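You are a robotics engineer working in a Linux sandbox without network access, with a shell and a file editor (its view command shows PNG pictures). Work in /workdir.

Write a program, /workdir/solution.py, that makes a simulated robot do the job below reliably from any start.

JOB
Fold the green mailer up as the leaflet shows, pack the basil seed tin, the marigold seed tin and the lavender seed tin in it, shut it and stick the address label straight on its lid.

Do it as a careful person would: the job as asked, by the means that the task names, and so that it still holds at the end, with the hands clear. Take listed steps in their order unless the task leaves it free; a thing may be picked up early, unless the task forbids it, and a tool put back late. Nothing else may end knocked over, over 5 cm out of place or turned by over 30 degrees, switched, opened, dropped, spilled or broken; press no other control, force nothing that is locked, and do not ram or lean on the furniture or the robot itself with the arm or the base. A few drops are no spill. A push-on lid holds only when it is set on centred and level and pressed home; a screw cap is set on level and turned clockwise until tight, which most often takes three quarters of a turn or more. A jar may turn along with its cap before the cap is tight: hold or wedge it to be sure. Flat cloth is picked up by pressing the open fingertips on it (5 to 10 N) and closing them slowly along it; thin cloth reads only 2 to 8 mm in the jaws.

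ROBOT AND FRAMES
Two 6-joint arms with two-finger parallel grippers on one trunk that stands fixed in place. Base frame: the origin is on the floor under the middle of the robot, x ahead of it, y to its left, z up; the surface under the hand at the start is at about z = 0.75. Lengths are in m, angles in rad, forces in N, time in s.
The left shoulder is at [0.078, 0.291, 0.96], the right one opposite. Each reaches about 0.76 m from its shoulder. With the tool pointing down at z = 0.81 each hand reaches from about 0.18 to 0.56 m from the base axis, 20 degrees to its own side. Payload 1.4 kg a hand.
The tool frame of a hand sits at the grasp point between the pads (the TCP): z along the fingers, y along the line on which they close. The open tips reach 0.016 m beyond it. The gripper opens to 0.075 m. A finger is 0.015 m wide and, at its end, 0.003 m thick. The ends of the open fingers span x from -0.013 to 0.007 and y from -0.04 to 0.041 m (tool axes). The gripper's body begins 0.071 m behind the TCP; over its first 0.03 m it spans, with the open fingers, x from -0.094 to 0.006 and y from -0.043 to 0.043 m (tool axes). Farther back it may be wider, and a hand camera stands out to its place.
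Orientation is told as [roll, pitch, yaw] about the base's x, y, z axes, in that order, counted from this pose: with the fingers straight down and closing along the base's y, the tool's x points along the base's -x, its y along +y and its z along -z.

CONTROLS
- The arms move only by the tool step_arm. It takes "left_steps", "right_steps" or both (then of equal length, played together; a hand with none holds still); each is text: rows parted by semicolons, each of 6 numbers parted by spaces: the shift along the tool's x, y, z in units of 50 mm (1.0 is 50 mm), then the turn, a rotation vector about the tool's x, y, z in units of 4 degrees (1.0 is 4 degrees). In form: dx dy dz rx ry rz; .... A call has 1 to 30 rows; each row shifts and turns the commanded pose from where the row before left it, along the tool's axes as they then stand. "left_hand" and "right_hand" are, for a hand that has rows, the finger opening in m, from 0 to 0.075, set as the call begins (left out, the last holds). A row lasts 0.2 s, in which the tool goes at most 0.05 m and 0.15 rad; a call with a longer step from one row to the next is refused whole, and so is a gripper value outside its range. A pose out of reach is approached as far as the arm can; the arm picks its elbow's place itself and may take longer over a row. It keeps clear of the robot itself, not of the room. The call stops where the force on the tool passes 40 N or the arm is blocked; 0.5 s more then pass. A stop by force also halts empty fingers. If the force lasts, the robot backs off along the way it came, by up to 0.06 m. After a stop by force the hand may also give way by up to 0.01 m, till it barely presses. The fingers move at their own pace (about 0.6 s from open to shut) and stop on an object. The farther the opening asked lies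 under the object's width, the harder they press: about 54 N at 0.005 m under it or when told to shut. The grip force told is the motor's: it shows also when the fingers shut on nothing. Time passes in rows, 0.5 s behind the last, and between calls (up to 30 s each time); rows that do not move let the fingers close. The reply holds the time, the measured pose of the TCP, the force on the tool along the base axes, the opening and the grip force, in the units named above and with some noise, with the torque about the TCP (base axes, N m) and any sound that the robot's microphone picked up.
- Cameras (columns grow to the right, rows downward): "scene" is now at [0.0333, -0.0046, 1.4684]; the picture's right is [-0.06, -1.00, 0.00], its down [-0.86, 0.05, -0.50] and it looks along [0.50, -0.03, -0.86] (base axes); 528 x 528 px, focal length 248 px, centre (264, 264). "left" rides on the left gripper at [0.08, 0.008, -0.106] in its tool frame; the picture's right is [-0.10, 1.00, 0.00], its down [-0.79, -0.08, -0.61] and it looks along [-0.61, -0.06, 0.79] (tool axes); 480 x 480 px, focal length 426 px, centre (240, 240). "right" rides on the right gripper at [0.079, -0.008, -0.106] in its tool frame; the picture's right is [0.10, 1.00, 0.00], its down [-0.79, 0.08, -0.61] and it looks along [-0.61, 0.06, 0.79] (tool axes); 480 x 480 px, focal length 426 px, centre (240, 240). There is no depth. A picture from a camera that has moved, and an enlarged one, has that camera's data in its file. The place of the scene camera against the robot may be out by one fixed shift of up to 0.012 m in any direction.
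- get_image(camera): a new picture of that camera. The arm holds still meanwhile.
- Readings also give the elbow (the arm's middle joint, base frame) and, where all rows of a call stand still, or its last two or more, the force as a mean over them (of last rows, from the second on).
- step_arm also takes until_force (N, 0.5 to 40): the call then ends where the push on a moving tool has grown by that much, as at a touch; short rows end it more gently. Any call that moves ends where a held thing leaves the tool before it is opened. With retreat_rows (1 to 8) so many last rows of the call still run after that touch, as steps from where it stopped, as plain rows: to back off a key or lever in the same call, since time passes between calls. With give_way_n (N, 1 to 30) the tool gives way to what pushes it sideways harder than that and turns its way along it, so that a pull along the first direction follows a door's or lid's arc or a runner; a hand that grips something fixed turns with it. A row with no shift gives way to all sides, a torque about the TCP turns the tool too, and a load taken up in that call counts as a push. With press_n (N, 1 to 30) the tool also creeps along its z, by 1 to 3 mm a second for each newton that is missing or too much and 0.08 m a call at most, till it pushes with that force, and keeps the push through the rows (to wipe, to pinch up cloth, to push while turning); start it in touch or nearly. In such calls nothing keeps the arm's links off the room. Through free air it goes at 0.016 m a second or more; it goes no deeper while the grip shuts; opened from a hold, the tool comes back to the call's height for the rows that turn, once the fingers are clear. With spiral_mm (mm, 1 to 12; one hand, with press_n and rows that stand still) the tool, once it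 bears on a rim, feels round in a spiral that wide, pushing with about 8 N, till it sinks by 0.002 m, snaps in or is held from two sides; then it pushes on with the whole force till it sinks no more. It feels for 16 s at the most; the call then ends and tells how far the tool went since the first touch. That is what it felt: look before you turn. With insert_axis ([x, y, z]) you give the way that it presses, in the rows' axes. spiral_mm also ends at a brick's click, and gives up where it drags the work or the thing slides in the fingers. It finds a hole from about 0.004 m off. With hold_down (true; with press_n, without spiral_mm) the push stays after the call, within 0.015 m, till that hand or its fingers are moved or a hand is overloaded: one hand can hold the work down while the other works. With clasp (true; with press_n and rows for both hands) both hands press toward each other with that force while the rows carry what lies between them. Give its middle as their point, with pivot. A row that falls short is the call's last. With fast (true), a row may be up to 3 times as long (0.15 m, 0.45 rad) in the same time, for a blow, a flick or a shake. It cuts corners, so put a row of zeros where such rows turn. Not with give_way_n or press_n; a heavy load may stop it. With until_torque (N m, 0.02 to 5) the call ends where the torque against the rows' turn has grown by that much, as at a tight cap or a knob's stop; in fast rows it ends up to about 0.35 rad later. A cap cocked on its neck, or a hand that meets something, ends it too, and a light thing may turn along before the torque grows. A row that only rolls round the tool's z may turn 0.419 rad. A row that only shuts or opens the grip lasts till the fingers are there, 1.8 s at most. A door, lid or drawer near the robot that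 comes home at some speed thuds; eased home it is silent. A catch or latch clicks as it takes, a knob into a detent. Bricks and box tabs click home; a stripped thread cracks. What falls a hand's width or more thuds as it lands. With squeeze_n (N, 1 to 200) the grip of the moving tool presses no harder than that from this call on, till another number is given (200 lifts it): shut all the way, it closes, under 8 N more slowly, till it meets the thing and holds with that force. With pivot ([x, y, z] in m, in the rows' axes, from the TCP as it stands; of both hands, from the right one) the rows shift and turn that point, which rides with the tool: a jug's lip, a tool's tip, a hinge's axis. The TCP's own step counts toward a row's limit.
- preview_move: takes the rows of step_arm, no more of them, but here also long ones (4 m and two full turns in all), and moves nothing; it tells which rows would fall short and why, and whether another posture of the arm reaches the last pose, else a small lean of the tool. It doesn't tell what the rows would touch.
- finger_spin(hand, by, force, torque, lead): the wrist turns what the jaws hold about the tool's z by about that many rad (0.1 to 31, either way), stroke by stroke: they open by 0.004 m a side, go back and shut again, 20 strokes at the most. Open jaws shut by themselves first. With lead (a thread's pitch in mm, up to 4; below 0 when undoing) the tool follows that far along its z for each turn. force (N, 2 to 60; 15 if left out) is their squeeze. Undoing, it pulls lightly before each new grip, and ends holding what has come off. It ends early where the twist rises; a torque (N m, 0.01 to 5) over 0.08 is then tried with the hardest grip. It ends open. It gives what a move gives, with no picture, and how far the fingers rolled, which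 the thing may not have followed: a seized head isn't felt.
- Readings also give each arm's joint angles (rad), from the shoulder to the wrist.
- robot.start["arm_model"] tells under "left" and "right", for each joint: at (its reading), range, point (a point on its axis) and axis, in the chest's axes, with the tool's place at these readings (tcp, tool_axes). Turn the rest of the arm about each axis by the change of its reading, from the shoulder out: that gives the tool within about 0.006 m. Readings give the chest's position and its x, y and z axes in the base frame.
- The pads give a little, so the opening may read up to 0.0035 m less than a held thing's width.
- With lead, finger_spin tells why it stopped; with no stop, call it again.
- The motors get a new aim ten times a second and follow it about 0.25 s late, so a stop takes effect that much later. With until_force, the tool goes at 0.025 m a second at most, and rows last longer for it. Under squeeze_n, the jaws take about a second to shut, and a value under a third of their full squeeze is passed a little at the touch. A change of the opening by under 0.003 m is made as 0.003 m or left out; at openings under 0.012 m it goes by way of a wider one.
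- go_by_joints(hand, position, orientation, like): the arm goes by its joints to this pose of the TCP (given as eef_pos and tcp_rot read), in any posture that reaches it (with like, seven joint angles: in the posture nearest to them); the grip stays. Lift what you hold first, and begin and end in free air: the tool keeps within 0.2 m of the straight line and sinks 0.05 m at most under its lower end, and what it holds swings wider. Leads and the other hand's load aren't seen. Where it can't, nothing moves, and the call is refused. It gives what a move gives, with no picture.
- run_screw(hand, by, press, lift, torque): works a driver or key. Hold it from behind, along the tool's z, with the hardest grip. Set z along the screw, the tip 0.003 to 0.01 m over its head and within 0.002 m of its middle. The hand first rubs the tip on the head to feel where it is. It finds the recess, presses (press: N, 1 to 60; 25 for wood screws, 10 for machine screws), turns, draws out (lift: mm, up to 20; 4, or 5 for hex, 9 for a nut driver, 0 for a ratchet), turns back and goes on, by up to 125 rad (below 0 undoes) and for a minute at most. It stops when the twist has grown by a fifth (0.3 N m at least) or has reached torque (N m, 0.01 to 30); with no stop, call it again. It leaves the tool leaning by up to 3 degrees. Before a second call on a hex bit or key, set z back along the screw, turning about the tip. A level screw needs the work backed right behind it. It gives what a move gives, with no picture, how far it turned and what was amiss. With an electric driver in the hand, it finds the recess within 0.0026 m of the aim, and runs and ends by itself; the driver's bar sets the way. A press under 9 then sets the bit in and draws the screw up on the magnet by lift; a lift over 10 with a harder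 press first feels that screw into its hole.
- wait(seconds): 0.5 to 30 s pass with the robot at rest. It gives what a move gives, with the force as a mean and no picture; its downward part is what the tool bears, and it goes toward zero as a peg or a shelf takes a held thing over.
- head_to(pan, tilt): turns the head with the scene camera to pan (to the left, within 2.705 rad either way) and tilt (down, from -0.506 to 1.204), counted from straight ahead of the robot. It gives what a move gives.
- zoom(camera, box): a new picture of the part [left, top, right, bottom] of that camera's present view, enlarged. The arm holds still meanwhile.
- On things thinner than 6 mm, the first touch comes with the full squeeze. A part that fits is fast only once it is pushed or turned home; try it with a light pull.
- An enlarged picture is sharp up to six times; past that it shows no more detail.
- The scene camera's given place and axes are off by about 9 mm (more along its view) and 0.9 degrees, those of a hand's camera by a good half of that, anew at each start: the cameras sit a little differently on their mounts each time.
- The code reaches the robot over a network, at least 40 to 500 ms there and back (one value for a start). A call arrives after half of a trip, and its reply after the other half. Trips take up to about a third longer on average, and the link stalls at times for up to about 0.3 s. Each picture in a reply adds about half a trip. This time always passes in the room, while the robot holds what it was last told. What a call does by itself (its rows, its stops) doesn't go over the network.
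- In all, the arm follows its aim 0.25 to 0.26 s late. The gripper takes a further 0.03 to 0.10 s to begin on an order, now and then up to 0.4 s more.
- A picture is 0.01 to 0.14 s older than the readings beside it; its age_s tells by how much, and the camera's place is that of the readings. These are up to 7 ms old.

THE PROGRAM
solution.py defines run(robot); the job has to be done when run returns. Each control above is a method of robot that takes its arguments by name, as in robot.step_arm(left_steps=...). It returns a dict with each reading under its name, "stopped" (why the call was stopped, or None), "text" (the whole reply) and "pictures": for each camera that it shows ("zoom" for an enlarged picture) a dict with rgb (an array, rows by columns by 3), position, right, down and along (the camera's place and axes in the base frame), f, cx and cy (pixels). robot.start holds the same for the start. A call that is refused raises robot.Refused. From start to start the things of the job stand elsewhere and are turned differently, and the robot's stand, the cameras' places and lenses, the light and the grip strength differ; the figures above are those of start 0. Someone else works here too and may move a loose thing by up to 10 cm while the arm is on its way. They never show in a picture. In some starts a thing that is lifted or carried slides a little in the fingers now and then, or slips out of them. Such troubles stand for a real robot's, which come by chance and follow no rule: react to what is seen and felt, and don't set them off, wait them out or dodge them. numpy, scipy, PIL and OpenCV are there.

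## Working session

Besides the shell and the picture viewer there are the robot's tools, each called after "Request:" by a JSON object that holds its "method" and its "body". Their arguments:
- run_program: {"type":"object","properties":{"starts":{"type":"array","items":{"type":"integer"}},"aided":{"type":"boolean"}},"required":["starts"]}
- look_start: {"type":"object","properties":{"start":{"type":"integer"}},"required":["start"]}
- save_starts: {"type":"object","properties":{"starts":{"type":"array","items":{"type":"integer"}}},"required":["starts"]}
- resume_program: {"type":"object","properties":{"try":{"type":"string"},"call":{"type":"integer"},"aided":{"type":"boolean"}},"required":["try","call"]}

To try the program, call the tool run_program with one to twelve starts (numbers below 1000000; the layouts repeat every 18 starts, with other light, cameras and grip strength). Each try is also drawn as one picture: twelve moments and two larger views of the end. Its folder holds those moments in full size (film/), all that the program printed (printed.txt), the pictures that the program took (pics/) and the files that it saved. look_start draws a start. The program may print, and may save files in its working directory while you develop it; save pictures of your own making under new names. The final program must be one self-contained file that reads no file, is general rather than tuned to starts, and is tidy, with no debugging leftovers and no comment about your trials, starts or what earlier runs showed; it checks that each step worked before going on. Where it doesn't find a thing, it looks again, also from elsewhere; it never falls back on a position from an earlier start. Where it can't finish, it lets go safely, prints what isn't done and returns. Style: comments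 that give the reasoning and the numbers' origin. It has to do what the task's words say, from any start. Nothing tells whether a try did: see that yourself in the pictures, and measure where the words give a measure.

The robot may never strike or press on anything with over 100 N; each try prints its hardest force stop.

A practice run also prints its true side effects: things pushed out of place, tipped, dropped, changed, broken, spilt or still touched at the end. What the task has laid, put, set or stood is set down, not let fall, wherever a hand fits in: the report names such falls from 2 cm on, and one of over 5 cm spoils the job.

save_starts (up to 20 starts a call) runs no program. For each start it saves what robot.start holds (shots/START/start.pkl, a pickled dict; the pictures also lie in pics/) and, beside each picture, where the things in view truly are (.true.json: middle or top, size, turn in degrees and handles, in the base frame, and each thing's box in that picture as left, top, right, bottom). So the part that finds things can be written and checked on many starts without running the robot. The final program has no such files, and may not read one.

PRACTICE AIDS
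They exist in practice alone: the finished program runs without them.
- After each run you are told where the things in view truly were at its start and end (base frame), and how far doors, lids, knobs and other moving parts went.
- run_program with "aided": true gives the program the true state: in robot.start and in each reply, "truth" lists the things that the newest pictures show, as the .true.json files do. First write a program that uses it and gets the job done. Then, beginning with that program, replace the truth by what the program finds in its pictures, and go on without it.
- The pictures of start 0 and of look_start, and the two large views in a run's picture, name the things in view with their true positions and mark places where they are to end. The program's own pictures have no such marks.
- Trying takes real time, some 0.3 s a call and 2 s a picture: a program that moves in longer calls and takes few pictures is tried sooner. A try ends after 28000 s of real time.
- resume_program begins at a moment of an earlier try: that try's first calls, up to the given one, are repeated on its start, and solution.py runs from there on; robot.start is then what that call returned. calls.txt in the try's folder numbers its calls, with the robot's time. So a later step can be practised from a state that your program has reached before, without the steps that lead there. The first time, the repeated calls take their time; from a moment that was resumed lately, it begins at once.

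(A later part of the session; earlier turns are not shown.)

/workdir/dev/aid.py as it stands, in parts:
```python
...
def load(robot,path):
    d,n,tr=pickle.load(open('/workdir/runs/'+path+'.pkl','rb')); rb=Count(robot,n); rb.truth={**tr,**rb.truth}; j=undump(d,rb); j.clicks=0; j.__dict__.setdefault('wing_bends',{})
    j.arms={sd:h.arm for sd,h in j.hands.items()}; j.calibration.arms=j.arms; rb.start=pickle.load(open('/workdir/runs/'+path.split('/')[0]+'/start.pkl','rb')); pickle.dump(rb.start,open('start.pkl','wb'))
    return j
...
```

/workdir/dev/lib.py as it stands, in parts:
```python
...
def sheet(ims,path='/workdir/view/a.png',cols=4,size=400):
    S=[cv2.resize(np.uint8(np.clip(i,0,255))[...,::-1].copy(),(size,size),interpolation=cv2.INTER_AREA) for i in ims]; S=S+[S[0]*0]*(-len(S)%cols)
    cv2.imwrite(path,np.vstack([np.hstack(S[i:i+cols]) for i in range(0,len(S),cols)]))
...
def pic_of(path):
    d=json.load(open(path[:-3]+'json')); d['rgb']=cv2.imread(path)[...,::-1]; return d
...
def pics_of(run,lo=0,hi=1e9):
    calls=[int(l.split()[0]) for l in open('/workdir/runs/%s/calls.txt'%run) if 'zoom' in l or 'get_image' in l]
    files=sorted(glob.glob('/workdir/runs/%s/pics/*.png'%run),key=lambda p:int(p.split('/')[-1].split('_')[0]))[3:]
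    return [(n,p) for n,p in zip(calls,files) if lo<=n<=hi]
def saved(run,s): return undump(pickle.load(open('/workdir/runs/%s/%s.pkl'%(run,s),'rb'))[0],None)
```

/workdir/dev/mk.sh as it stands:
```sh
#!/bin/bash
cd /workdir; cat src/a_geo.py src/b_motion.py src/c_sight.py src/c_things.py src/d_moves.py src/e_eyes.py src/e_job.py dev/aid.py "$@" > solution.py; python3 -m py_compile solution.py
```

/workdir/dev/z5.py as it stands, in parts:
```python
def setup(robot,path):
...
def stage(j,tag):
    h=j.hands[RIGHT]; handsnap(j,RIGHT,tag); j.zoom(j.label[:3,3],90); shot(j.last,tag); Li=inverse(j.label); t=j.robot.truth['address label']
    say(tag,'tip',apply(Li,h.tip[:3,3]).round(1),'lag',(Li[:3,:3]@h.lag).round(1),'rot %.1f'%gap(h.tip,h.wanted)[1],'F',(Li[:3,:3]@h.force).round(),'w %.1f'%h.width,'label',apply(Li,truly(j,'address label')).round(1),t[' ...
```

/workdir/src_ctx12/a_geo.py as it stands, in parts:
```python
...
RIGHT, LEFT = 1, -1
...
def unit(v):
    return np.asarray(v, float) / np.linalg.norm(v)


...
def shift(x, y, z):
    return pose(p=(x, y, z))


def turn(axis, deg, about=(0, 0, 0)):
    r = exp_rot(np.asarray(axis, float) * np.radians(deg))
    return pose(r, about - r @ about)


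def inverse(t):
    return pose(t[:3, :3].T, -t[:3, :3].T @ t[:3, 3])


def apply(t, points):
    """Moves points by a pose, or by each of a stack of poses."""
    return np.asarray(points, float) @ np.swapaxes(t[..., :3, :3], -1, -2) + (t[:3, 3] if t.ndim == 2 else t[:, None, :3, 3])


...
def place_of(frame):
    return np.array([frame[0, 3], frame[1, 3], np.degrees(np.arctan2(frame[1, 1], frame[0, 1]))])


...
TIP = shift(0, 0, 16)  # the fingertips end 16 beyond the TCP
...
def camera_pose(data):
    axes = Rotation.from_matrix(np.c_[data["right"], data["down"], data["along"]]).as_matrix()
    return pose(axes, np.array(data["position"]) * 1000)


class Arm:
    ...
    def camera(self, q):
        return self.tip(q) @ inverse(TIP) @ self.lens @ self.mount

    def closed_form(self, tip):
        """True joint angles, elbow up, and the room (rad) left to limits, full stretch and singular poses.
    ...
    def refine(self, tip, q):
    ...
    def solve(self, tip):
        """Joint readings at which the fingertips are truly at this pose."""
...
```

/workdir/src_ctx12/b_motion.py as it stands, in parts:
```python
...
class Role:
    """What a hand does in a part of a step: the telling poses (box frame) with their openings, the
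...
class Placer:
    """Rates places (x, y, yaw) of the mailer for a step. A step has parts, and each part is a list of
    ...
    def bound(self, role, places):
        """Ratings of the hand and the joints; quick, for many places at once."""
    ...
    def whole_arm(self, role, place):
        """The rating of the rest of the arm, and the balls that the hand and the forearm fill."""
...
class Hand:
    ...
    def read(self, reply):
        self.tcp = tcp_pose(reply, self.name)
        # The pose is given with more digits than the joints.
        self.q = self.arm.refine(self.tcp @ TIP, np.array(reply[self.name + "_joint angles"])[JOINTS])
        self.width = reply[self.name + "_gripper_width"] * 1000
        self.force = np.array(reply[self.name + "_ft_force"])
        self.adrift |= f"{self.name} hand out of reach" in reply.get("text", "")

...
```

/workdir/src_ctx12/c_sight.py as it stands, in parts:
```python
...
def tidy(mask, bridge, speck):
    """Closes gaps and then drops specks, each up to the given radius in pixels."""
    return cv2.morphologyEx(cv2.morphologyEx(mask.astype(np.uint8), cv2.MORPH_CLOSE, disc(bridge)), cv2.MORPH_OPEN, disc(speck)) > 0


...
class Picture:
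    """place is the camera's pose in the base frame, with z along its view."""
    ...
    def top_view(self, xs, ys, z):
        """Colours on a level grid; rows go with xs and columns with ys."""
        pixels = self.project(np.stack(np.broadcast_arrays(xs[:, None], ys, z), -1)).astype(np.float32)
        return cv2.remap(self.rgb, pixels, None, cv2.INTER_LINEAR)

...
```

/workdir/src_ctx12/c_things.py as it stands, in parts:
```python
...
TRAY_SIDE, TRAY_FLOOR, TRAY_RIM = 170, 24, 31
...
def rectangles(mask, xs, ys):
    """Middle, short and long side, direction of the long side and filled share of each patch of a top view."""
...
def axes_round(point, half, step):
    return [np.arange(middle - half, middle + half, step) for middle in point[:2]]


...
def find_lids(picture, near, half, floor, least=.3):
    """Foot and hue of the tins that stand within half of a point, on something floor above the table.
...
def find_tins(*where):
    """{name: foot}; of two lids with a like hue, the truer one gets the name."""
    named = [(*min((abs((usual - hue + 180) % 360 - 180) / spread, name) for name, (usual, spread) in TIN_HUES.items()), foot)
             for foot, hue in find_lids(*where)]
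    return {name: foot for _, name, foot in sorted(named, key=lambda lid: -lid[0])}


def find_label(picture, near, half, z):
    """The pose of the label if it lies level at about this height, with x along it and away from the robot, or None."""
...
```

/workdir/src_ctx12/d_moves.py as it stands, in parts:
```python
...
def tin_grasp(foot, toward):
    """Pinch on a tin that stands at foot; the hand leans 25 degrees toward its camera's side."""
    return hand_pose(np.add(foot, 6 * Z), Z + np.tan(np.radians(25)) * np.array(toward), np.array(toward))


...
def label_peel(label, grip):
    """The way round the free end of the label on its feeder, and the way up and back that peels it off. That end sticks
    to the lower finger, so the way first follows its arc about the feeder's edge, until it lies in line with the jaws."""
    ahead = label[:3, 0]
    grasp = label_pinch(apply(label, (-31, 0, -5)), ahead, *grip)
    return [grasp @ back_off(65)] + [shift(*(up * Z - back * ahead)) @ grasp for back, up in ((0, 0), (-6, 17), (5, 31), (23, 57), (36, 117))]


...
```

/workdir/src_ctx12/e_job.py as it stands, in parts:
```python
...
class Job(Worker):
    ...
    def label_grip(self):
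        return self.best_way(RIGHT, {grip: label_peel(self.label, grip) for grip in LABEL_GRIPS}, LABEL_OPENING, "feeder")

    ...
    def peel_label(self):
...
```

View /workdir/view/a.png

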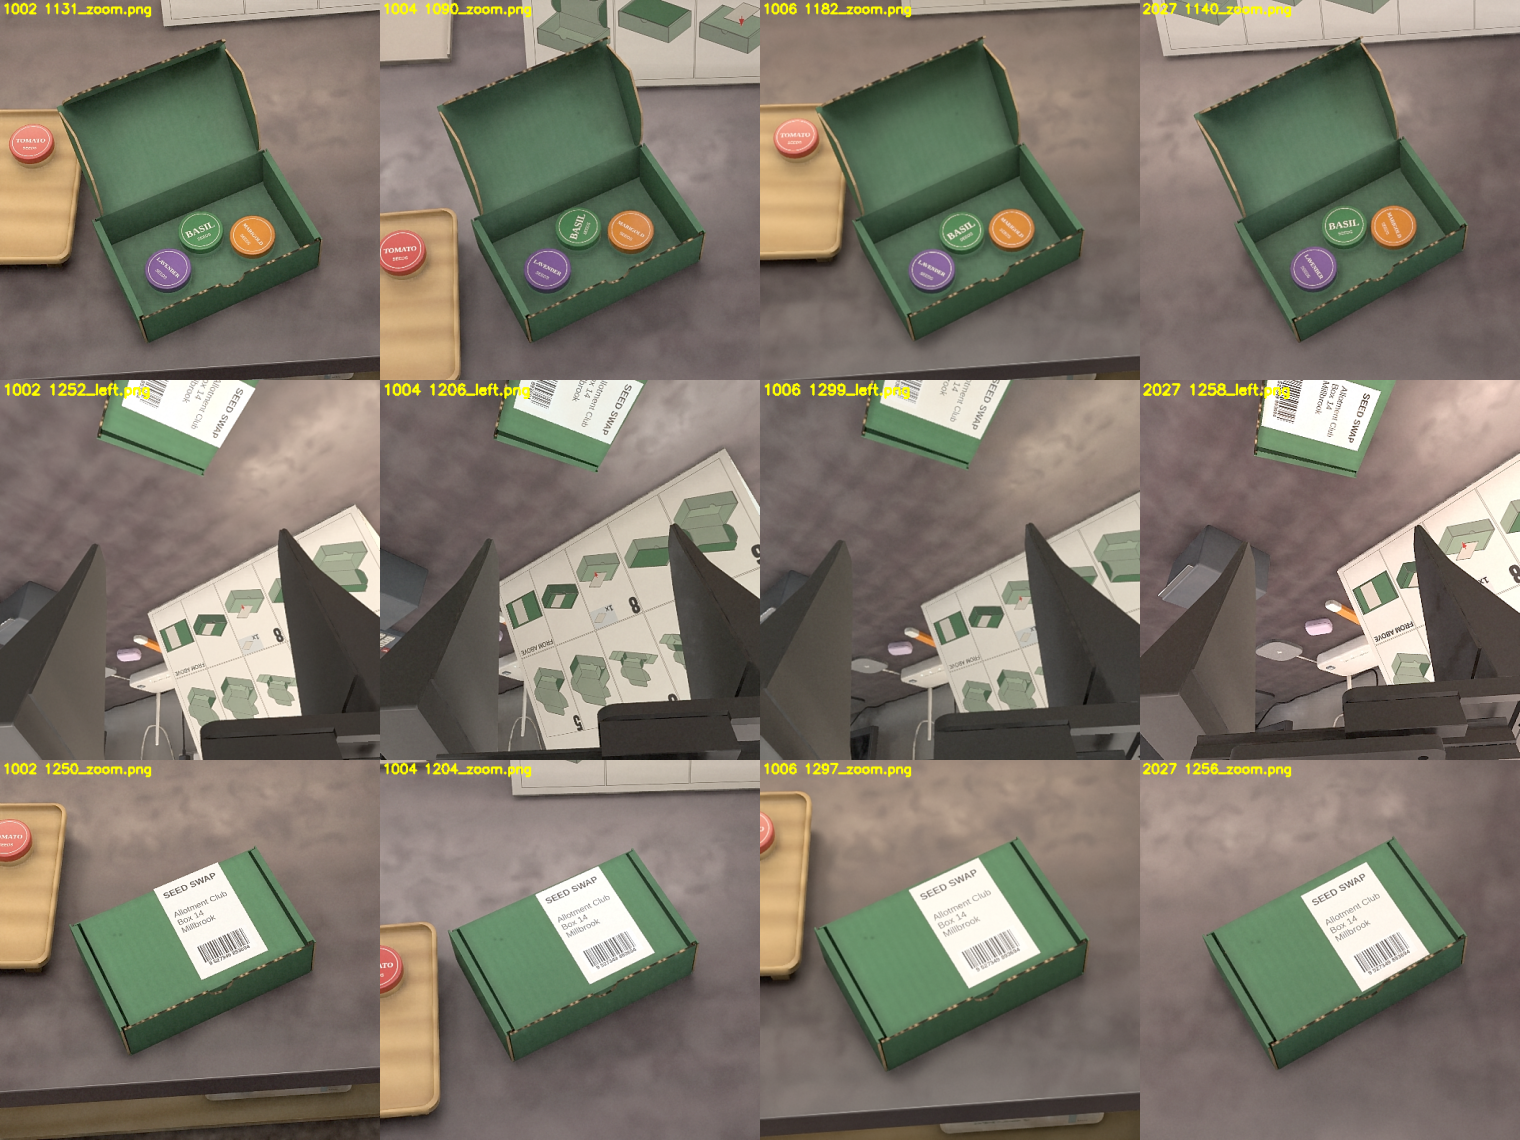

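```bash
cd /workdir && cat dev/recal.py dev/lib.py; sed -n 1,110p src/e_job.py; for d in runs/09[4-9]_* runs/10[01]_*; do echo "## $d"; grep -h "label" $d/log.txt | cut -c1-150 | head -24; done; grep -h "label pinched" runs/*/log.txt | sed 's/.*w=\([-0-9.]*\).*/\1/' | sort | uniq -c
```

```text
# rebuilds the calibration of a final-build try from its pictures: python3 dev/recal.py <run>
exec(open('/workdir/dev/lib.py').read())
import os,shutil
run=sys.argv[1]; d='/workdir/runs/'+run; os.makedirs('/workdir/runs/re_'+run,exist_ok=True); os.chdir('/workdir/runs/re_'+run)
shutil.copy('/workdir/shots/%s/start.pkl'%run.split('start')[1],'start.pkl')
st=pickle.load(open('start.pkl','rb'))
F=sorted(glob.glob(d+'/pics/*.png'),key=lambda p:int(p.split('/')[-1].split('_')[0]))[3:]
class R:
    start=st; Refused=KeyError; n=0; truth={}; last={}
    def get_image(s,camera):
        f=F.pop(0); assert camera in f,(camera,f); return {'pictures':{camera:pic_of(f)}}
    def zoom(s,camera,box): return s.get_image('zoom')
callog=lambda *a:None
def call(s,control,**a):
    for sd,h in s.hands.items(): h.q=h.goal.copy(); h.tcp=h.arm.chain(h.q)[0]
    return dict(stopped=None,text='')
Job.call=call
_hp=Job.hand_picture
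def hp(s,side):
    P,q=_hp(s,side); print('%.0f'%(np.abs(q-s.hands[side].goal).max()*1000),end=' '); return P,q
Job.hand_picture=hp
j=Job(R()); j.survey(); print(place_of(j.frame),j.label[:3,3],j.calibration.errors)
j.last=None; j.robot=None
pickle.dump((dump(j),0,{}),open('cal.pkl','wb'))
import pickle,time,sys,glob,json
exec(''.join(open('/workdir/src/'+f).read() for f in('a_geo.py','b_motion.py','c_sight.py','c_things.py','d_moves.py','e_eyes.py','e_job.py'))+open('/workdir/dev/aid.py').read())
np.set_printoptions(precision=1,suppress=True,linewidth=200)
def entries(run,kind=None):
    f=open('/workdir/runs/%s/data.pkl'%run,'rb'); o=[]; l=open('/workdir/runs/%s/log.txt'%run).readline().split()
    c=undump(pickle.load(open(l[1],'rb'))[0],None).calibration if l[0]=='from' and run<'082' else None
    while True:
        try: e=pickle.load(f)
        except EOFError: return o
        if kind in(None,e['kind']): e['data']['rgb']=cv2.imdecode(e['data']['rgb'],1); e['run']=run; e['scene']=camera_pose(e['data'])@inverse(c.given)@c.scene if c and e['kind'] in('look','glance') else e['scene']; o.append(e)
def truth_of(e):
    class R: truth=e['truth']
    return true_state(R)
def start_of(run): return pickle.load(open('/workdir/runs/%s/start.pkl'%run,'rb'))
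def sheet(ims,path='/workdir/view/a.png',cols=4,size=400):
    S=[cv2.resize(np.uint8(np.clip(i,0,255))[...,::-1].copy(),(size,size),interpolation=cv2.INTER_AREA) for i in ims]; S=S+[S[0]*0]*(-len(S)%cols)
    cv2.imwrite(path,np.vstack([np.hstack(S[i:i+cols]) for i in range(0,len(S),cols)]))
def overlay(P,cam,angles,tag=''):
    im=np.uint8(np.clip(P.rgb*1.3,0,255)).copy(); E=Edges(P,cam,angles,3)
    for p,o,f in zip(E.pixels,E.outer,E.found): cv2.circle(im,tuple(np.int32(p*8)),10,((255,255,0) if o else (0,255,255)) if f else (255,0,0),-1,shift=3)
    cv2.putText(im,tag,(3,16),0,.6,(255,255,255),2); return im

def pic_of(path):
    d=json.load(open(path[:-3]+'json')); d['rgb']=cv2.imread(path)[...,::-1]; return d
def overview_of(run,scene):
    return Picture(pic_of(sorted(glob.glob('/workdir/runs/%s/pics/*zoom.png'%run))[0]),scene)
def pics_of(run,lo=0,hi=1e9):
    calls=[int(l.split()[0]) for l in open('/workdir/runs/%s/calls.txt'%run) if 'zoom' in l or 'get_image' in l]
    files=sorted(glob.glob('/workdir/runs/%s/pics/*.png'%run),key=lambda p:int(p.split('/')[-1].split('_')[0]))[3:]
    return [(n,p) for n,p in zip(calls,files) if lo<=n<=hi]
def saved(run,s): return undump(pickle.load(open('/workdir/runs/%s/%s.pkl'%(run,s),'rb'))[0],None)


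# ---------------------------------------------------------------- the job

MAX_TRIES = 6  # for each step
CARD = .6, 4  # card reads about 1.5 in the jaws, and empty jaws read 0


class Moved(Exception):
    """The mailer has been put elsewhere for a step, which has to begin with a new look."""


class Worker(Watcher):
    """Moves in the box frame."""

    def go(self, side, goal, width=None):
        self.travel(side, self.frame @ goal, self.blocks(), width)

    def to(self, side, *goals, **options):
        self.move({side: [self.frame @ goal for goal in goals]}, **options)

    def force_to(self, side, goals, limit, **options):
        self.follow({side: [self.frame @ goal for goal in goals]}, limit, **options)

    def at(self, side):
        return inverse(self.frame) @ self.hands[side].wanted

    def reach(self, side, goal):
        """Along the fingers to a pose close to something: the last of the way slowly."""
        self.to(side, goal @ back_off(12))
        self.settle(side, rounds=2)
        self.to(side, goal, step=4, keep=True)

    def lift_off(self, side, height=70):
        self.press(side, 0 * Z, rows=3)
        self.to(side, shift(0, 0, height) @ self.at(side))

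    def let_go_floor(self, side):
        self.press(side, 0 * Z, rows=3)
        self.to(side, shift(0, 0, 15) @ self.at(side) @ back_off(65))

    def set_down(self, side, goal, width, force, above=65, back=0):
        """Puts the fingertips on the card and presses."""
        self.go(side, shift(0, 0, above) @ goal @ back_off(back), width)
        if not self.hands[-side].push.any():
            self.glance()
        self.to(side, shift(0, 0, 7) @ goal)
        self.settle(side)
        self.to(side, goal, step=4, keep=True)
        self.press(side, -force * Z)

    def hold(self, role, above=65):
        self.set_down(role.side, role.tip, 0, role.force, above)

    def floor_holds(self, side, force):
        return holds(side, [(side * 25, 0, 2), (side * 50, 0, 2)], force, self.angles)

    def pinch(self, side, what):
        self.grip(side, 0)
        log(self, 'pinched', side)  #D
        if not CARD[0] < self.hands[side].width < CARD[1]:
            raise Trouble(f"the jaws did not get hold of the {what}")

    def untried(self, part):
        """Leaves out the teams whose last role has been in trouble at this step, as long as others are left."""
        return [team for team in part if team[-1].key not in self.failed] or part

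    def engage(self, chosen):
        self.engaged = {team[-1].key for team in chosen}
        return chosen

    def place_for(self, *parts):
        """The best team for each part of a step. If the arms lack room, the mailer is moved instead."""
        placer, now = Placer(self.arms, self.things.values(), self.edge, self.angles), place_of(self.frame)
        parts = [self.untried(part) for part in parts]
        rating, chosen = placer.cast(parts, now)
        if rating > (.6 if self.moves < 2 else .25 if self.moves < 4 else 0):
            say('place', now.round(), '%.2f' % rating)  #D
            return self.engage(chosen)
        goal, best = placer.best(parts, now)
        say('place', now.round(), '%.2f' % rating, goal.round(), '%.2f' % best)  #D
        if rating > .6 * best:
            return self.engage(chosen)
        if not best or self.moves > 7:
            self.failed = set()
            raise Trouble("there is no place on the table at which the arms reach")
        by_wall = self.angles["front"] > 60 and not lid_down(self.angles)
        try:
            way, team = placer.way(now, goal, self.untried((wall_grips if by_wall else drag_grips)(self.angles)))
        except Trouble:
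            if chosen:
                return self.engage(chosen)
            self.failed = set()
            raise
        self.engage([team])
        (self.carry if by_wall else self.drag)(box_frame(*way.T), *team)
        raise Moved

    def best_way(self, side, ways, width, thing):
        """ways holds lists of poses (base frame) for taking something off a thing; the key of the one with the most room."""
        placer = Placer(self.arms, [self.things[name] for name in self.things if name != thing], self.edge, self.angles)
        roles = [Role(side, [(inverse(self.frame) @ tip, width) for tip in poses], how=key) for key, poses in ways.items()]
        _, chosen = placer.cast([alone(*roles)], place_of(self.frame))
        say('way %.2f' % _, chosen and chosen[0][0].how)  #D
        if not chosen:
            raise Trouble(f"the {NAME[side]} hand does not reach the {thing}")
        return chosen[0][0].how

    def drag(self, frames, *team):
        """Pressed fingertips take the card along. They creep on it by about 1 mm a second, so the way is made briskly.
## runs/094_start1007
before tip [-79.1   2.1  35.9] lag [ 1.1 -2.1  4.7] rot 0.8 F [ 0. -1.  1.] w 30.0 label [-2.2 -2.   0. ] 0 [0.824, 0.826]
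near tip [-42.8   1.2   4.6] lag [ 1.6 -1.2  5.1] rot 0.7 F [-2.  1.  0.] w 30.0 label [-2.2 -2.   0. ] 0 [0.824, 0.826]
settled tip [-41.2  -2.8   8.8] lag [-0.   2.8  0.9] rot 0.5 F [-1.  1.  2.] w 30.0 label [-2.2 -2.   0. ] 0 [0.824, 0.826]
in tip [-30.9  -0.3  -0.2] lag [-1.1  0.3  2.2] rot 0.4 F [-3.  1.  2.] w 30.0 label [-2.2 -2.   0. ] 0 [0.824, 0.826]
raised tip [-26.5  -1.    4.5] lag [1.  1.  5.1] rot 1.1 F [-0. -1. -1.] w 30.0 label [-2.2 -2.   1. ] 0 [0.825, 0.827]
gripped tip [-24.4   0.2  19.4] lag [-1.1 -0.2 -9.8] rot 0.2 F [-2.  0.  1.] w 0.3 label [ 5.8 -2.  14. ] 14 [0.825, 0.853]
lift1 tip [-36.3   1.9  21.7] lag [ 0.3 -1.9  0.3] rot 0.2 F [ 2. -1. -1.] w 0.3 label [-5.2  2.  15. ] 15 [0.825, 0.855]
lifted tip [-68.6   0.5 109.3] lag [ 1.6 -0.5  2.7] rot 0.4 F [-0. -1. -2.] w 0.3 label [-47.2   0.9  83. ] 48 [0.874, 0.942]
## runs/095_start1007
## runs/096_start1007
confirm label [array([ 1., -1.,  0.])]
label raised R p=[ 459 -108   86] lag=[ 5 13  6] rot=3 F=[-2 -5  1] w=30.2
label pinched R p=[463 -96  97] lag=[ 1  1 -4] rot=1 F=[ 0  0 -1] w=0.0
TROUBLE the label is not in the jaws
miss tip [-20.8   0.2  21.8] lag [ 1.7 -0.2 -4.2] rot 1.2 F [ 0.  0. -1.] w 0.0 label [-2.2 -2.1  0. ] 0 [0.824, 0.826]
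confirm label [array([ 1., -0.,  0.])]
label raised R p=[463 -99  88] lag=[2 5 7] rot=2 F=[-1 -2 -1] w=48.1
label pinched R p=[462 -94 103] lag=[ 3  1 -8] rot=0 F=[-2 -1  0] w=0.3
ok tip [-62.2  -0.  116.7] lag [ 1.  -0.   2.3] rot 0.5 F [-0.  0. -2.] w 0.3 label [-38.2   0.4  89. ] 47 [0.879, 0.948]
## runs/097_start1007
confirm label [array([ 2., -1.,  0.])]
label raised R p=[462 -99  78] lag=[0 0 1] rot=1 F=[ 0 -1 -1] w=47.8
label pinched R p=[463 -97  83] lag=[-1 -2 -3] rot=0 F=[ 0 -1 -1] w=0.3
ok tip [-68.9  -0.  103.2] lag [1.2 0.  0.2] rot 0.3 F [-1.  0. -1.] w 0.3 label [-55.2   0.3  83. ] 47 [0.874, 0.942]
## runs/098_start1007
confirm label [array([ 1., -1.,  0.])]
label raised R p=[ 462 -100   87] lag=[0 2 1] rot=1 F=[ 0 -1 -1] w=47.8 |  | box [0 0] -0 tilt 0
label pinched R p=[ 461 -100   86] lag=[1 2 2] rot=1 F=[-1 -2  0] w=0.3 |  | box [0 0] -0 tilt 0
label [19.7 -2.9 50. ] {'name': 'address label', 'centre': [0.445, -0.029, 0.8], 'size': [0.06, 0.095, 0.0], 'yaw': -64.0, 'tilt': 2, 'foot_top_z': [0
## runs/099_start1007
confirm label [array([ 1., -1.,  0.])]
label in R p=[ 458 -104   71] lag=[ 1 -2 -1] rot=1 F=[-1 -2  1] w=47.8
label raised R p=[ 459 -100   86] lag=[2 0 1] rot=0 F=[ 0 -1 -1] w=23.8
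label pinched R p=[ 460 -100   89] lag=[ 1  0 -2] rot=1 F=[ 0 -2  0] w=0.3
ok tip [-69.2   0.7 110.3] lag [ 2.2 -0.7  1.7] rot 0.6 F [ 0.  0. -2.] w 0.3 label [-50.2  -1.7  85. ] 48 free 79.1
## runs/100_start1007
confirm label [array([ 1., -1.,  0.])]
label in R p=[ 459 -102   74] lag=[1 1 0] rot=1 F=[ 0  0 -1] w=47.8
label raised R p=[461 -98  91] lag=[2 2 1] rot=1 F=[ 0 -1  0] w=23.8
label pinched R p=[459 -99  90] lag=[4 2 2] rot=2 F=[ 0 -1  0] w=0.3
ok tip [-64.6   0.6 115.8] lag [ 1.5 -0.6  0.8] rot 0.3 F [-1.  0. -1.] w 0.3 label [-44.2  -1.8  91. ] 47 free 79.6
## runs/101_start1007
confirm label [array([ 2., -1.,  0.])]
label in R p=[ 458 -107   68] lag=[-1 -1 -3] rot=1 F=[0 0 0] w=47.8
label raised R p=[ 459 -104   81] lag=[0 0 1] rot=0 F=[ 0  0 -2] w=23.8
label pinched R p=[ 460 -102   88] lag=[-1 -2 -6] rot=1 F=[ 0  0 -1] w=0.3
ok tip [-72.9   0.4 106.1] lag [ 2.  -0.5  1.3] rot 0.3 F [ 0.  2. -2.] w 0.3 label [-54.2   0.3  82. ] 48 free 78.0
      1 0.0
      7 0.2
     16 0.3grep: runs/095_start1007/log.txt: No such file or directory
```

```bash
cd /workdir && cat > /tmp/p.py <<'E'
exec(open('/workdir/dev/lib.py').read())
ims=[]
for n,p in pics_of('105_start2012',1118,1192):
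    if n in (1118,1120,1135,1137,1153,1155,1171,1173,1189,1191,1184,1166):
        im=cv2.imread(p)[...,::-1].astype(np.float32); im=np.uint8(np.clip(255*(im/255)**.8,0,255)).copy(); cv2.putText(im,'%d %s'%(n,p.split('/')[-1]),(3,18),0,.6,(255,255,0),2); ims.append(im)
sheet(ims,cols=4,size=380)
E
python3 /tmp/p.py; cat dev/z7.py; cat dev/parked.py; tail -n 45 runs/105_start2001/calls.txt | tr '\n' ';'
```

```text
def run(robot):
    global lablog
    j=setup(robot,'re_092_start1007/cal'); lablog=lambda j,tag:log(j,tag,RIGHT)
    j.see_lid=lambda p:None
    dev_work1(j)
def dev_work1(j):
    global save
    save=lambda *a:None
    a=dict(j.angles); f=j.frame
    j.look(); j.angles,j.frame=a,f
    j.stick_label(); snap(j,'end',at=(0,0,50),half=110)
    say('label',apply(inverse(j.frame),truly(j,'address label')).round(1),j.robot.truth['address label'],place_of(j.frame))
import re,sys
for r in sys.argv[1:]:
    print(r); last={}
    for l in open('runs/%s/forces.txt'%r):
        n=l.split()[0]
        m=re.findall(r'([LR]) \[([-\d ]+)\] F',l)
        if 'stopped' in l: print('  ',n,'STOP',re.sub(r'.*stopped in row \d+ ','',l.strip())[:40],end='')
        if l.split()[1]=='go_b': print('  ',n,'GBJ',end='')
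        for s,p in m:
            p=list(map(int,p.split()))
            if abs(abs(p[1])-470)<25 and abs(p[0]-222)<25 and p[2]>950 and s.lower() in l.split()[2]:
                if s not in last or max(abs(a-b) for a,b in zip(p,last[s]))>3: print('\n',n,s,p,end=''); last[s]=p
    print()
1056 2238.4 s step_arm;1057 2240.4 s step_arm;1058 2242.0 s step_arm;1059 2244.3 s step_arm;1060 2250.0 s step_arm;1061 2250.2 s zoom;1062 2250.6 s zoom;1063 2253.3 s zoom;1064 2257.5 s step_arm;1065 2257.7 s get_image;1066 2259.4 s step_arm;1067 2260.5 s step_arm;1068 2261.7 s step_arm;1069 2263.4 s step_arm;1070 2266.6 s step_arm;1071 2268.5 s step_arm;1072 2273.7 s step_arm;1073 2273.9 s zoom;1074 2276.0 s step_arm;1075 2277.4 s step_arm;1076 2278.5 s step_arm;1077 2280.5 s step_arm;1078 2282.0 s step_arm;1079 2284.4 s step_arm;1080 2291.6 s step_arm;1081 2291.8 s zoom;1082 2292.3 s zoom;1083 2295.0 s zoom;1084 2295.4 s zoom;1085 2295.8 s zoom;1086 2297.8 s zoom;1087 2298.2 s zoom;1088 2298.6 s zoom;1089 2301.1 s zoom;1090 2301.5 s zoom;1091 2301.9 s zoom;1092 2304.0 s zoom;1093 2304.4 s zoom;1094 2304.8 s zoom;1095 2306.6 s zoom;1096 2306.9 s zoom;1097 2307.3 s zoom;1098 2309.3 s zoom;1099 2309.7 s zoom;1100 2310.1 s zoom;
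```

View /workdir/view/a.png

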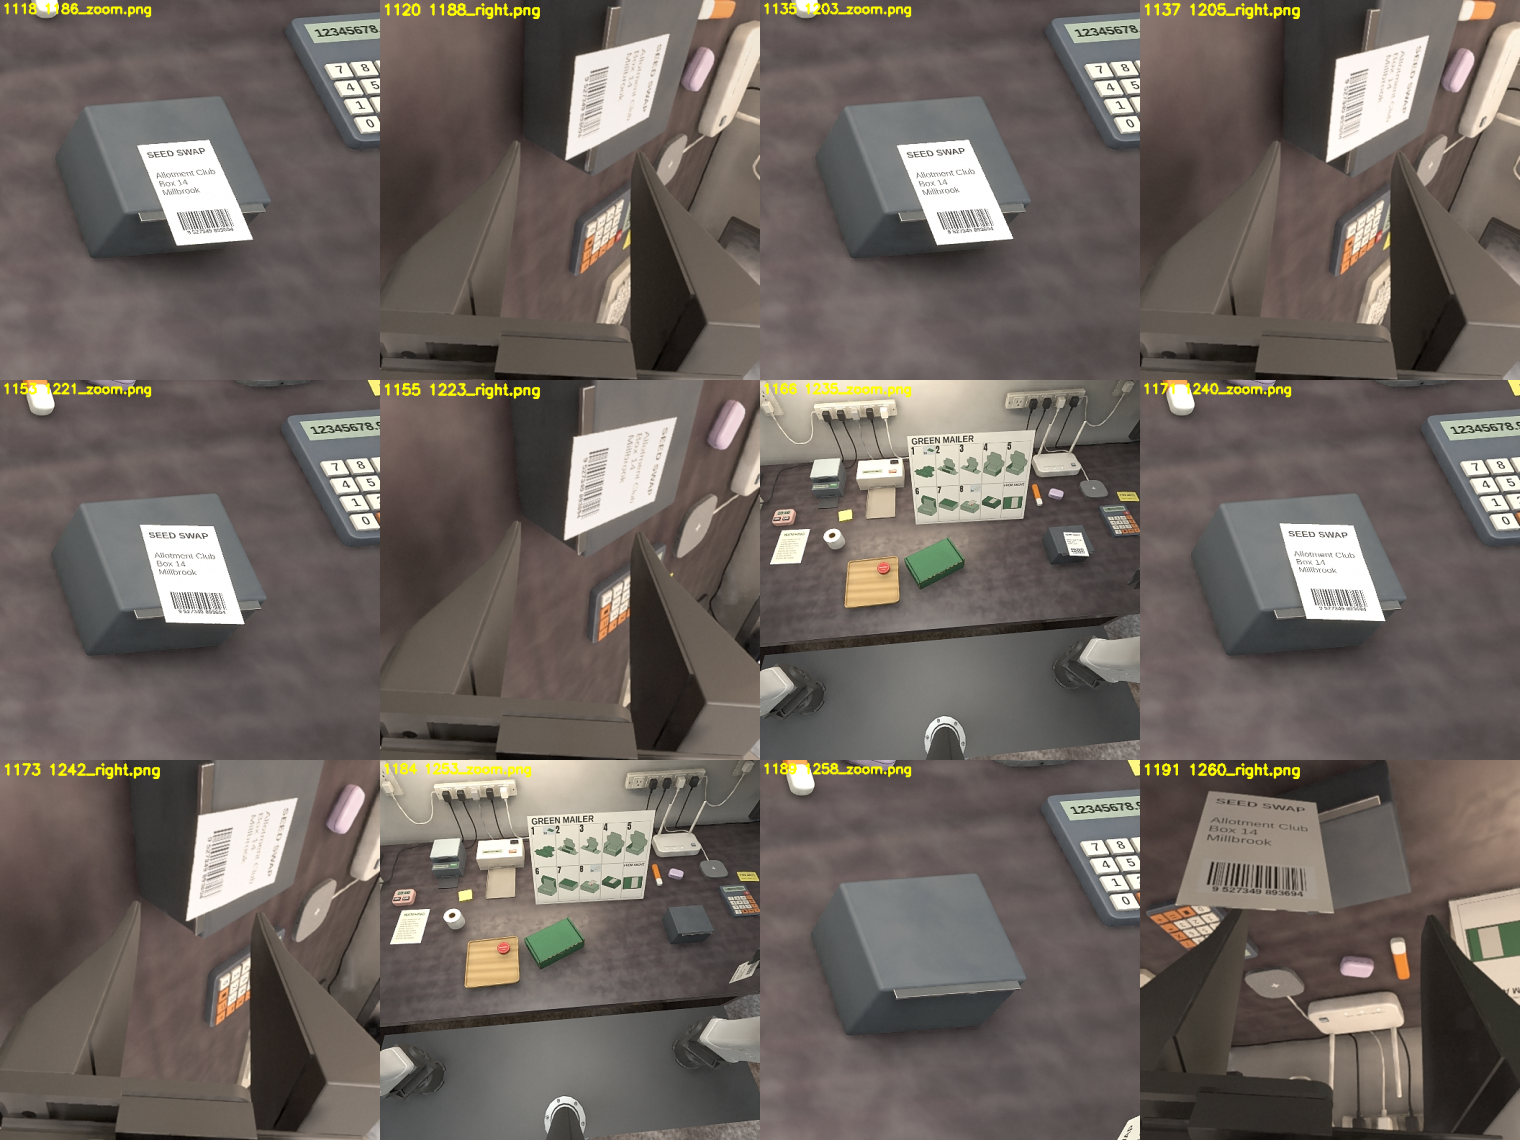

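Request:
{"method": "save_starts", "body": {"starts": [2001,2012]}}

```text
shots/2001: start.pkl, pics/000_scene.true.json, pics/000_right.true.json, pics/000_left.true.json
shots/2012: start.pkl, pics/000_scene.true.json, pics/000_right.true.json, pics/000_left.true.json
```

```bash
cd /workdir && export OMP_NUM_THREADS=1 OPENBLAS_NUM_THREADS=1 && time ( (python3 dev/recal.py 105_start2012 > /tmp/a.txt 2>&1 &  python3 dev/recal.py 105_start2001 > /tmp/b.txt 2>&1; wait) ); tail -n 8 /tmp/a.txt /tmp/b.txt; grep -l "def setup" dev/*.py; cat $(grep -l "def setup" dev/z*.py | tail -1); cat dev/z6.py; sed -n '/^class Picture/,/^def /p' src/c_sight.py; grep -n "USUAL_ERRORS\|ERROR_SPREADS\|^SLACK\|^PLAY\|^STIFF\|^TIP\|^PARKED" -A2 src/a_geo.py | head -40
```

```text
==> /tmp/a.txt <==
11 15 23 12 5 16 8 7 18 8 14 7 9 18 6 22 7 3 9 9 6 11 19 11 19 15 21 11 12 10 7 10 [ 353.4 -129.7   10.8] [ 426.5 -466.3  825. ] [ 0.4  0.4 -0.8 -0.2 -1.   0.3  0.  -0.6  1.1  0.4 -0.6 -1.1 -0.   0.5 -0.4 -0.4  0.5  0.  -0.8  0.9  0.2  0.9 -1.  -0.7  0.5  0.3 -0.2  0.2 -1.   0.   0.2  1.  -0.8  1.1  0.8 -0.2  0.  -0.5 -0.6
  0.3  1.3 -0.   0.5 -0.  -0.  -0.4  1.   0.7  0.4 -0.1  0.1  0.6  1.4 -0. ]

==> /tmp/b.txt <==
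15 7 6 13 15 14 11 9 12 25 10 5 13 10 14 8 6 5 10 13 25 7 4 9 9 8 17 6 5 5 9 7 [459.6 -68.3  -3.1] [ 521.8 -421.8  825. ] [ 1.   0.7  0.6  1.3 -0.8  0.1  0.3 -0.2  0.4  0.2  0.5 -0.4 -0.   0.3 -0.4 -1.1  0.9 -0.   0.5 -0.3 -1.2 -0.4 -0.8 -0.8 -0.2  0.5 -0.  -0.6 -0.3  0.   0.2  0.7 -1.   1.5 -0.4 -0.1 -0.  -0.  -0.4
 -0.8  1.8  0.  -0.8  0.3 -2.  -1.1  1.6  1.4  0.9 -0.1 -1.4  0.2  0.9 -0. ]
dev/z5.py
def setup(robot,path):
    j=load(robot,path)
    for sd,h in j.hands.items():
        h.read(robot.start); h.start_anew(); h.goal=PARKED.copy(); h.target=PARKED.copy()
        j.frame=None; j.travel(sd,PARKED,[])
    a=dict(undump(pickle.load(open('/workdir/runs/089_start197/s31.pkl','rb'))[0],None).angles)
    t0=[t for t in __import__('json').load(open('/workdir/shots/%s/pics/000_scene.true.json'%path.split('start')[1].split('/')[0]))['things'] if t['name']=='green mailer'][0]
    j.G=box_frame(*j.calibration.places[0])@inverse(box_frame(t0['centre'][0]*1000,t0['centre'][1]*1000,t0['yaw']+90))
    j.frame,j.angles=box_frame(445.06,-12.93,25.52),a; j.seen_angles=dict(a); j.packed=set(TIN_PLACES); j.doing='label'
    say('gauge',j.G.round(3),place_of(j.frame),angs(a))
    return j
def stage(j,tag):
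    h=j.hands[RIGHT]; handsnap(j,RIGHT,tag); j.zoom(j.label[:3,3],90); shot(j.last,tag); Li=inverse(j.label); t=j.robot.truth['address label']
    say(tag,'tip',apply(Li,h.tip[:3,3]).round(1),'lag',(Li[:3,:3]@h.lag).round(1),'rot %.1f'%gap(h.tip,h.wanted)[1],'F',(Li[:3,:3]@h.force).round(),'w %.1f'%h.width,'label',apply(Li,truly(j,'address label')).round(1),t['tilt'],'free %.1f'%(47.5+np.linalg.norm((truly(j,'address label')-h.tip[:3,3])[::2])))
_peel=label_peel
def attempt(j,opening,up,deep):
    global label_peel,LABEL_OPENING,lablog
    LABEL_OPENING=opening; lablog=lambda *a:None
    def label_peel(label,grip):
        P=_peel(label,grip); return [p@shift(0,up*np.sign(p[2,1]),deep) for p in P]
    say('ATTEMPT',opening,up,deep)
    try: j.peel_label(); stage(j,'ok'); return True
    except Trouble as t: say('TROUBLE',t); stage(j,'miss'); j.withdraw()
def run(robot):
    j=setup(robot,'re_092_start1007/cal')
    for a in eval(open('/workdir/dev/plan.txt').read()):
        if attempt(j,*a): break
class Picture:
    """place is the camera's pose in the base frame, with z along its view."""

    def __init__(self, data, place):
        self.place, self.f, self.centre = place, data["f"], np.array([data["cx"], data["cy"]]) - .5
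        self.rgb = cv2.GaussianBlur(np.asarray(data["rgb"], np.float32), (0, 0), .7)
        red, self.level, blue = np.moveaxis(self.rgb, -1, 0)
        self.excess = self.level - (red + blue) / 2
        # The card reads about 0.35 on this scale in light and in shade, table and robot 0 or less.
        self.green = (self.level - np.maximum(red, blue)) / (self.level + 15) > .1

    def project(self, points, place=None):
        seen = apply(inverse(self.place if place is None else place), points)
        return self.centre + self.f * seen[..., :2] / np.maximum(seen[..., 2:], 1)

    def cast(self, pixels, z):
        """The points at height z that are seen at these pixels."""
        pixels = np.asarray(pixels, float)
        rays = np.concatenate([(pixels - self.centre) / self.f, np.ones_like(pixels[..., :1])], -1) @ self.place[:3, :3].T
        return self.place[:3, 3] + rays * (z - self.place[2, 3]) / rays[..., 2:]

    def scale(self, point):
        """Pixels per mm at a point."""
        return self.f / apply(inverse(self.place), point)[2]

    def shows(self, pixels):
        return ((pixels > 3) & (pixels < len(self.rgb) - 4)).all(-1)

    def top_view(self, xs, ys, z):
        """Colours on a level grid; rows go with xs and columns with ys."""
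        pixels = self.project(np.stack(np.broadcast_arrays(xs[:, None], ys, z), -1)).astype(np.float32)
        return cv2.remap(self.rgb, pixels, None, cv2.INTER_LINEAR)

    def taken_over(self, mask, f, centre):
        """A mask of another picture from the same place, in this one's pixels."""
        warp = np.c_[self.f / f * np.eye(2), self.centre - self.f / f * centre]
        return cv2.warpAffine(mask.astype(np.float32), warp, self.green.shape[::-1]) > .1

    def mailer(self):
        """The largest green patch; the card's tan cut edges are bridged."""
        found = blobs(tidy(self.green, 2, 1))
        if not found:
            raise Trouble("the mailer is not in view")
        return found[0]

    def silhouette(self, frame, angles):
        poses, mask = panel_poses(angles), np.zeros(self.green.shape, np.uint8)
        for name, (_, _, _, outline) in PANELS.items():
            cv2.fillConvexPoly(mask, np.int32(self.project(apply(frame @ poses[name], outline)) * 8), 1, shift=3)
        return mask > 0


def blank_map():
188:TIP = shift(0, 0, 16)  # the fingertips end 16 beyond the TCP
189-DOWN = np.diag([-1.0, 1, -1])
190-JOINTS = [0, 1, 3, 4, 5, 6]  # the third of the seven readings is a dummy
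--
193:SLACK, SLACK_BY_LOAD = np.array([[6, 3.8, 3, 10, 10.7, 12.5], [2, 2, 2, 6.5, 14, 14]]) / 1000
194:STIFFNESS = np.array([70, 70, 70, 10, 10.5, 10]) * 1000.0
195-LEVER = np.array([450, 450, 400, 250, 200, 100])  # about how far a rad of each joint moves the hand
196-# How an arm differs from its readings, from fits to hand pictures. The rows: the joints' zeros (mrad), their
--
198:USUAL_ERRORS = np.array([[0, 0, 5, 0, 0, 0], [0, .8, .8, 8.5, 4, 0], [0, 0, 0, 0, 0, 0], [5, 0, -3, 0, -18, 0]])
199:ERROR_SPREADS = np.array([[10, 10, 12, 50, 30, 60], [.1, .7, 1.5, 3, 5, .1], [4, 4, 7, 5, 5, 5], [14, 5, 3, 6, 3, .1]])
200:PLAY = np.array([1.5, 1.2, .3, 0, 1.3, 1.5]) / 1000  # rad by which a joint trails its motor
201-
202-
--
235:        offset, sag, mount, stand = USUAL_ERRORS + ERROR_SPREADS * x.reshape(4, 6)
236-        self.offset, self.sag, self.mount = offset / 1000, sag / 1000, nudge(mount)
237-        self.stand = shift(*self.points[0]) @ nudge(stand) @ shift(*-self.points[0])
real	1m15.102s
user	2m24.547s
sys	0m0.658s
```

```bash
cd /workdir && cat > /tmp/p.py <<'E'
exec(open('/workdir/dev/lib.py').read())
say=print
j=saved('re_105_start2001','cal'); j.arms={sd:h.arm for sd,h in j.hands.items()}
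for k,(f,h) in j.things.items(): print(k,inverse(f)[:3,3],h)
print('edge',j.edge)
p=dict(pics_of('105_start2001'))[1083]; P=Picture(pic_of(p),j.calibration.scene)
tins=find_tins(P,j.tray[:3,3],90,TRAY_FLOOR); print(tins, list(find_lids(P,j.tray[:3,3],90,TRAY_FLOOR)))
foot=tins['lavender']; hand=j.hands[LEFT]
placer=Placer(j.arms,[j.things[n] for n in j.things if n!='tray'],j.edge,j.angles)
for a in (0,30,-30,60,-60,90,-90):
    tip=tin_grasp(foot,apply(turn(Z,a),unit([*(hand.arm.foot-foot[:2]),0])))
    r=Role(LEFT,[(inverse(j.frame)@t,64) for t in (tip,shift(0,0,55)@tip)])
    print(a,'%.2f %.2f %.2f'%(hand.arm.closed_form(tip)[1],placer.bound(r,place_of(j.frame)[None])[0],placer.whole_arm(r,place_of(j.frame))[0]))
j=saved('re_105_start2012','cal'); j.arms={sd:h.arm for sd,h in j.hands.items()}; arm=j.arms[RIGHT]
D=dict(pics_of('105_start2012'))
for z,n in ((1118,1120),(1135,1137),(1153,1155),(1171,1173)):
    L=find_label(Picture(pic_of(D[z]),j.calibration.scene),j.label[:3,3],100,825); j.label=L
    grip=j.label_grip(); before,grasp,*_=label_peel(L,grip)
    d=pic_of(D[n]); q=arm.refine(camera_pose(d)@inverse(arm.lens)@TIP,arm.solve(before)); P=Picture(d,arm.camera(q))
    print(n,L[:3,3],grip,'q',np.round(q*100),'tip off',arm.tip(q)[:3,3]-before[:3,3],'cam',P.place[:3,3]-L[:3,3])
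    for zz in (815,820,825,830,835):
        xs,ys=axes_round(L[:3,3],80,.5); pale=P.top_view(xs,ys,zz).min(-1); white=pale>.5*np.percentile(pale,99.7)+.5*np.median(pale)
        print('  ',zz,[(m-L[:2,3],s,round(f,2)) for m,s,a,f in rectangles(tidy(white,6,4),xs,ys)][:2])
E
time python3 /tmp/p.py
```

```text
leaflet [639.6   0.  900. ] [ 70. 500. 200.]
tray [508.1 232.5 750. ] [88. 88. 41.]
feeder [ 545.8 -421.8  750. ] [72.5 60.  75. ]
edge 320.56966530378213
{'lavender': array([550.6, 274. , 774. ]), 'tomato': array([554.1, 198.5, 774. ])} [(array([554.1, 198.5, 774. ]), np.float32(3.8810027)), (array([550.6, 274. , 774. ]), np.float32(286.0137))]
0 1.15 -1.55 -1.78
30 1.09 -2.09 -1.99
-30 1.09 -2.16 -2.08
60 0.89 -2.22 -2.60
-60 0.89 -2.17 -2.76
90 0.40 -1.72 -3.38
-90 0.41 -1.60 -3.55
way 1.00 (40, 1, 0)
1120 [ 426.5 -466.   825. ] (40, 1, 0) q [-100.    7.  254.   -6.   91.   84.] tip off [-0.8  2.9 -4.6] cam [-181.4   76.9  105.2]
   815 [(array([18.2, -9. ]), array([ 67. , 108.5]), np.float64(0.98))]
   820 [(array([ 9.8, -5. ]), array([ 64. , 103.5]), np.float64(0.99))]
   825 [(array([ 1. , -1.5]), array([61., 99.]), np.float64(0.99))]
   830 [(array([-7.8,  2.2]), array([58.5, 94.5]), np.float64(0.97))]
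   835 [(array([-16.2,   6. ]), array([55. , 89.5]), np.float64(0.99))]
way 1.00 (40, 1, 0)
1137 [ 426.7 -466.   825. ] (40, 1, 0) q [-99.   6. 254.  -6.  91.  85.] tip off [-0.9  4.1 -4.5] cam [-181.4   78.   105.5]
   815 [(array([18.2, -8.8]), array([ 66.5, 106.5]), np.float64(0.99))]
   820 [(array([ 9.5, -5. ]), array([ 64., 102.]), np.float64(0.98))]
   825 [(array([ 0.8, -1. ]), array([61. , 97.5]), np.float64(0.98))]
   830 [(array([-7.8,  2.5]), array([58. , 92.5]), np.float64(0.99))]
   835 [(array([-16.4,   6.2]), array([55.3, 88.6]), np.float64(0.98))]
way 1.00 (45, 1, 0)
1155 [ 440.9 -472.1  825. ] (45, 1, 0) q [-87.   0. 253.  -5. 110. 104.] tip off [-1.4  4.2 -3.8] cam [-161.7   97.4  118.5]
   815 [(array([14.5, -9.4]), array([ 66.2, 105.2]), np.float64(0.98))]
   820 [(array([ 7.6, -5.2]), array([ 63.6, 101.2]), np.float64(0.98))]
   825 [(array([ 0.7, -1.1]), array([61. , 97.1]), np.float64(0.98))]
   830 [(array([-6.1,  3. ]), array([58.5, 92.9]), np.float64(0.98))]
   835 [(array([-12.9,   7.2]), array([55.9, 88.9]), np.float64(0.98))]
way 1.00 (45, 1, 0)
1173 [ 443.  -472.8  825. ] (45, 1, 0) q [-87.   2. 251.  -3. 109. 103.] tip off [-1.   3.8 -4.1] cam [-162.5   94.2  118.7]
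   815 [(array([15.5, -9.6]), array([ 67.4, 103.1]), np.float64(0.96))]
   820 [(array([ 8.6, -5.6]), array([64.8, 98.8]), np.float64(0.96))]
   825 [(array([ 1.7, -1.6]), array([62.2, 94.9]), np.float64(0.96))]
   830 [(array([-5.2,  2.5]), array([59.5, 91. ]), np.float64(0.96))]
   835 [(array([-12.1,   6.5]), array([57.3, 86.5]), np.float64(0.96))]
real	0m1.911s
user	0m1.716s
sys	0m0.417s
```

```bash
cd /workdir && cat > dev/z8.py <<'E'
def run(robot):
    global log,lablog
    t0=time.time()
    if not np.allclose(robot.start['left_eef_pos'],pickle.load(open('/workdir/shots/2012/start.pkl','rb'))['left_eef_pos'],atol=2e-4):
        robot.wait(seconds=10); print(t0%10000,time.time()-t0); return
    j=setup(robot,'re_105_start2012/cal'); lablog=lambda *a:None
    log=lambda j,tag,*s:stage(j,tag)
    try: j.peel_label(); stage(j,'ok')
    except Trouble as t: say('TROUBLE',t)
    print(t0%10000,time.time()-t0)
E
dev/mk.sh dev/z5.py dev/z8.py
```

```text
(no output)
```

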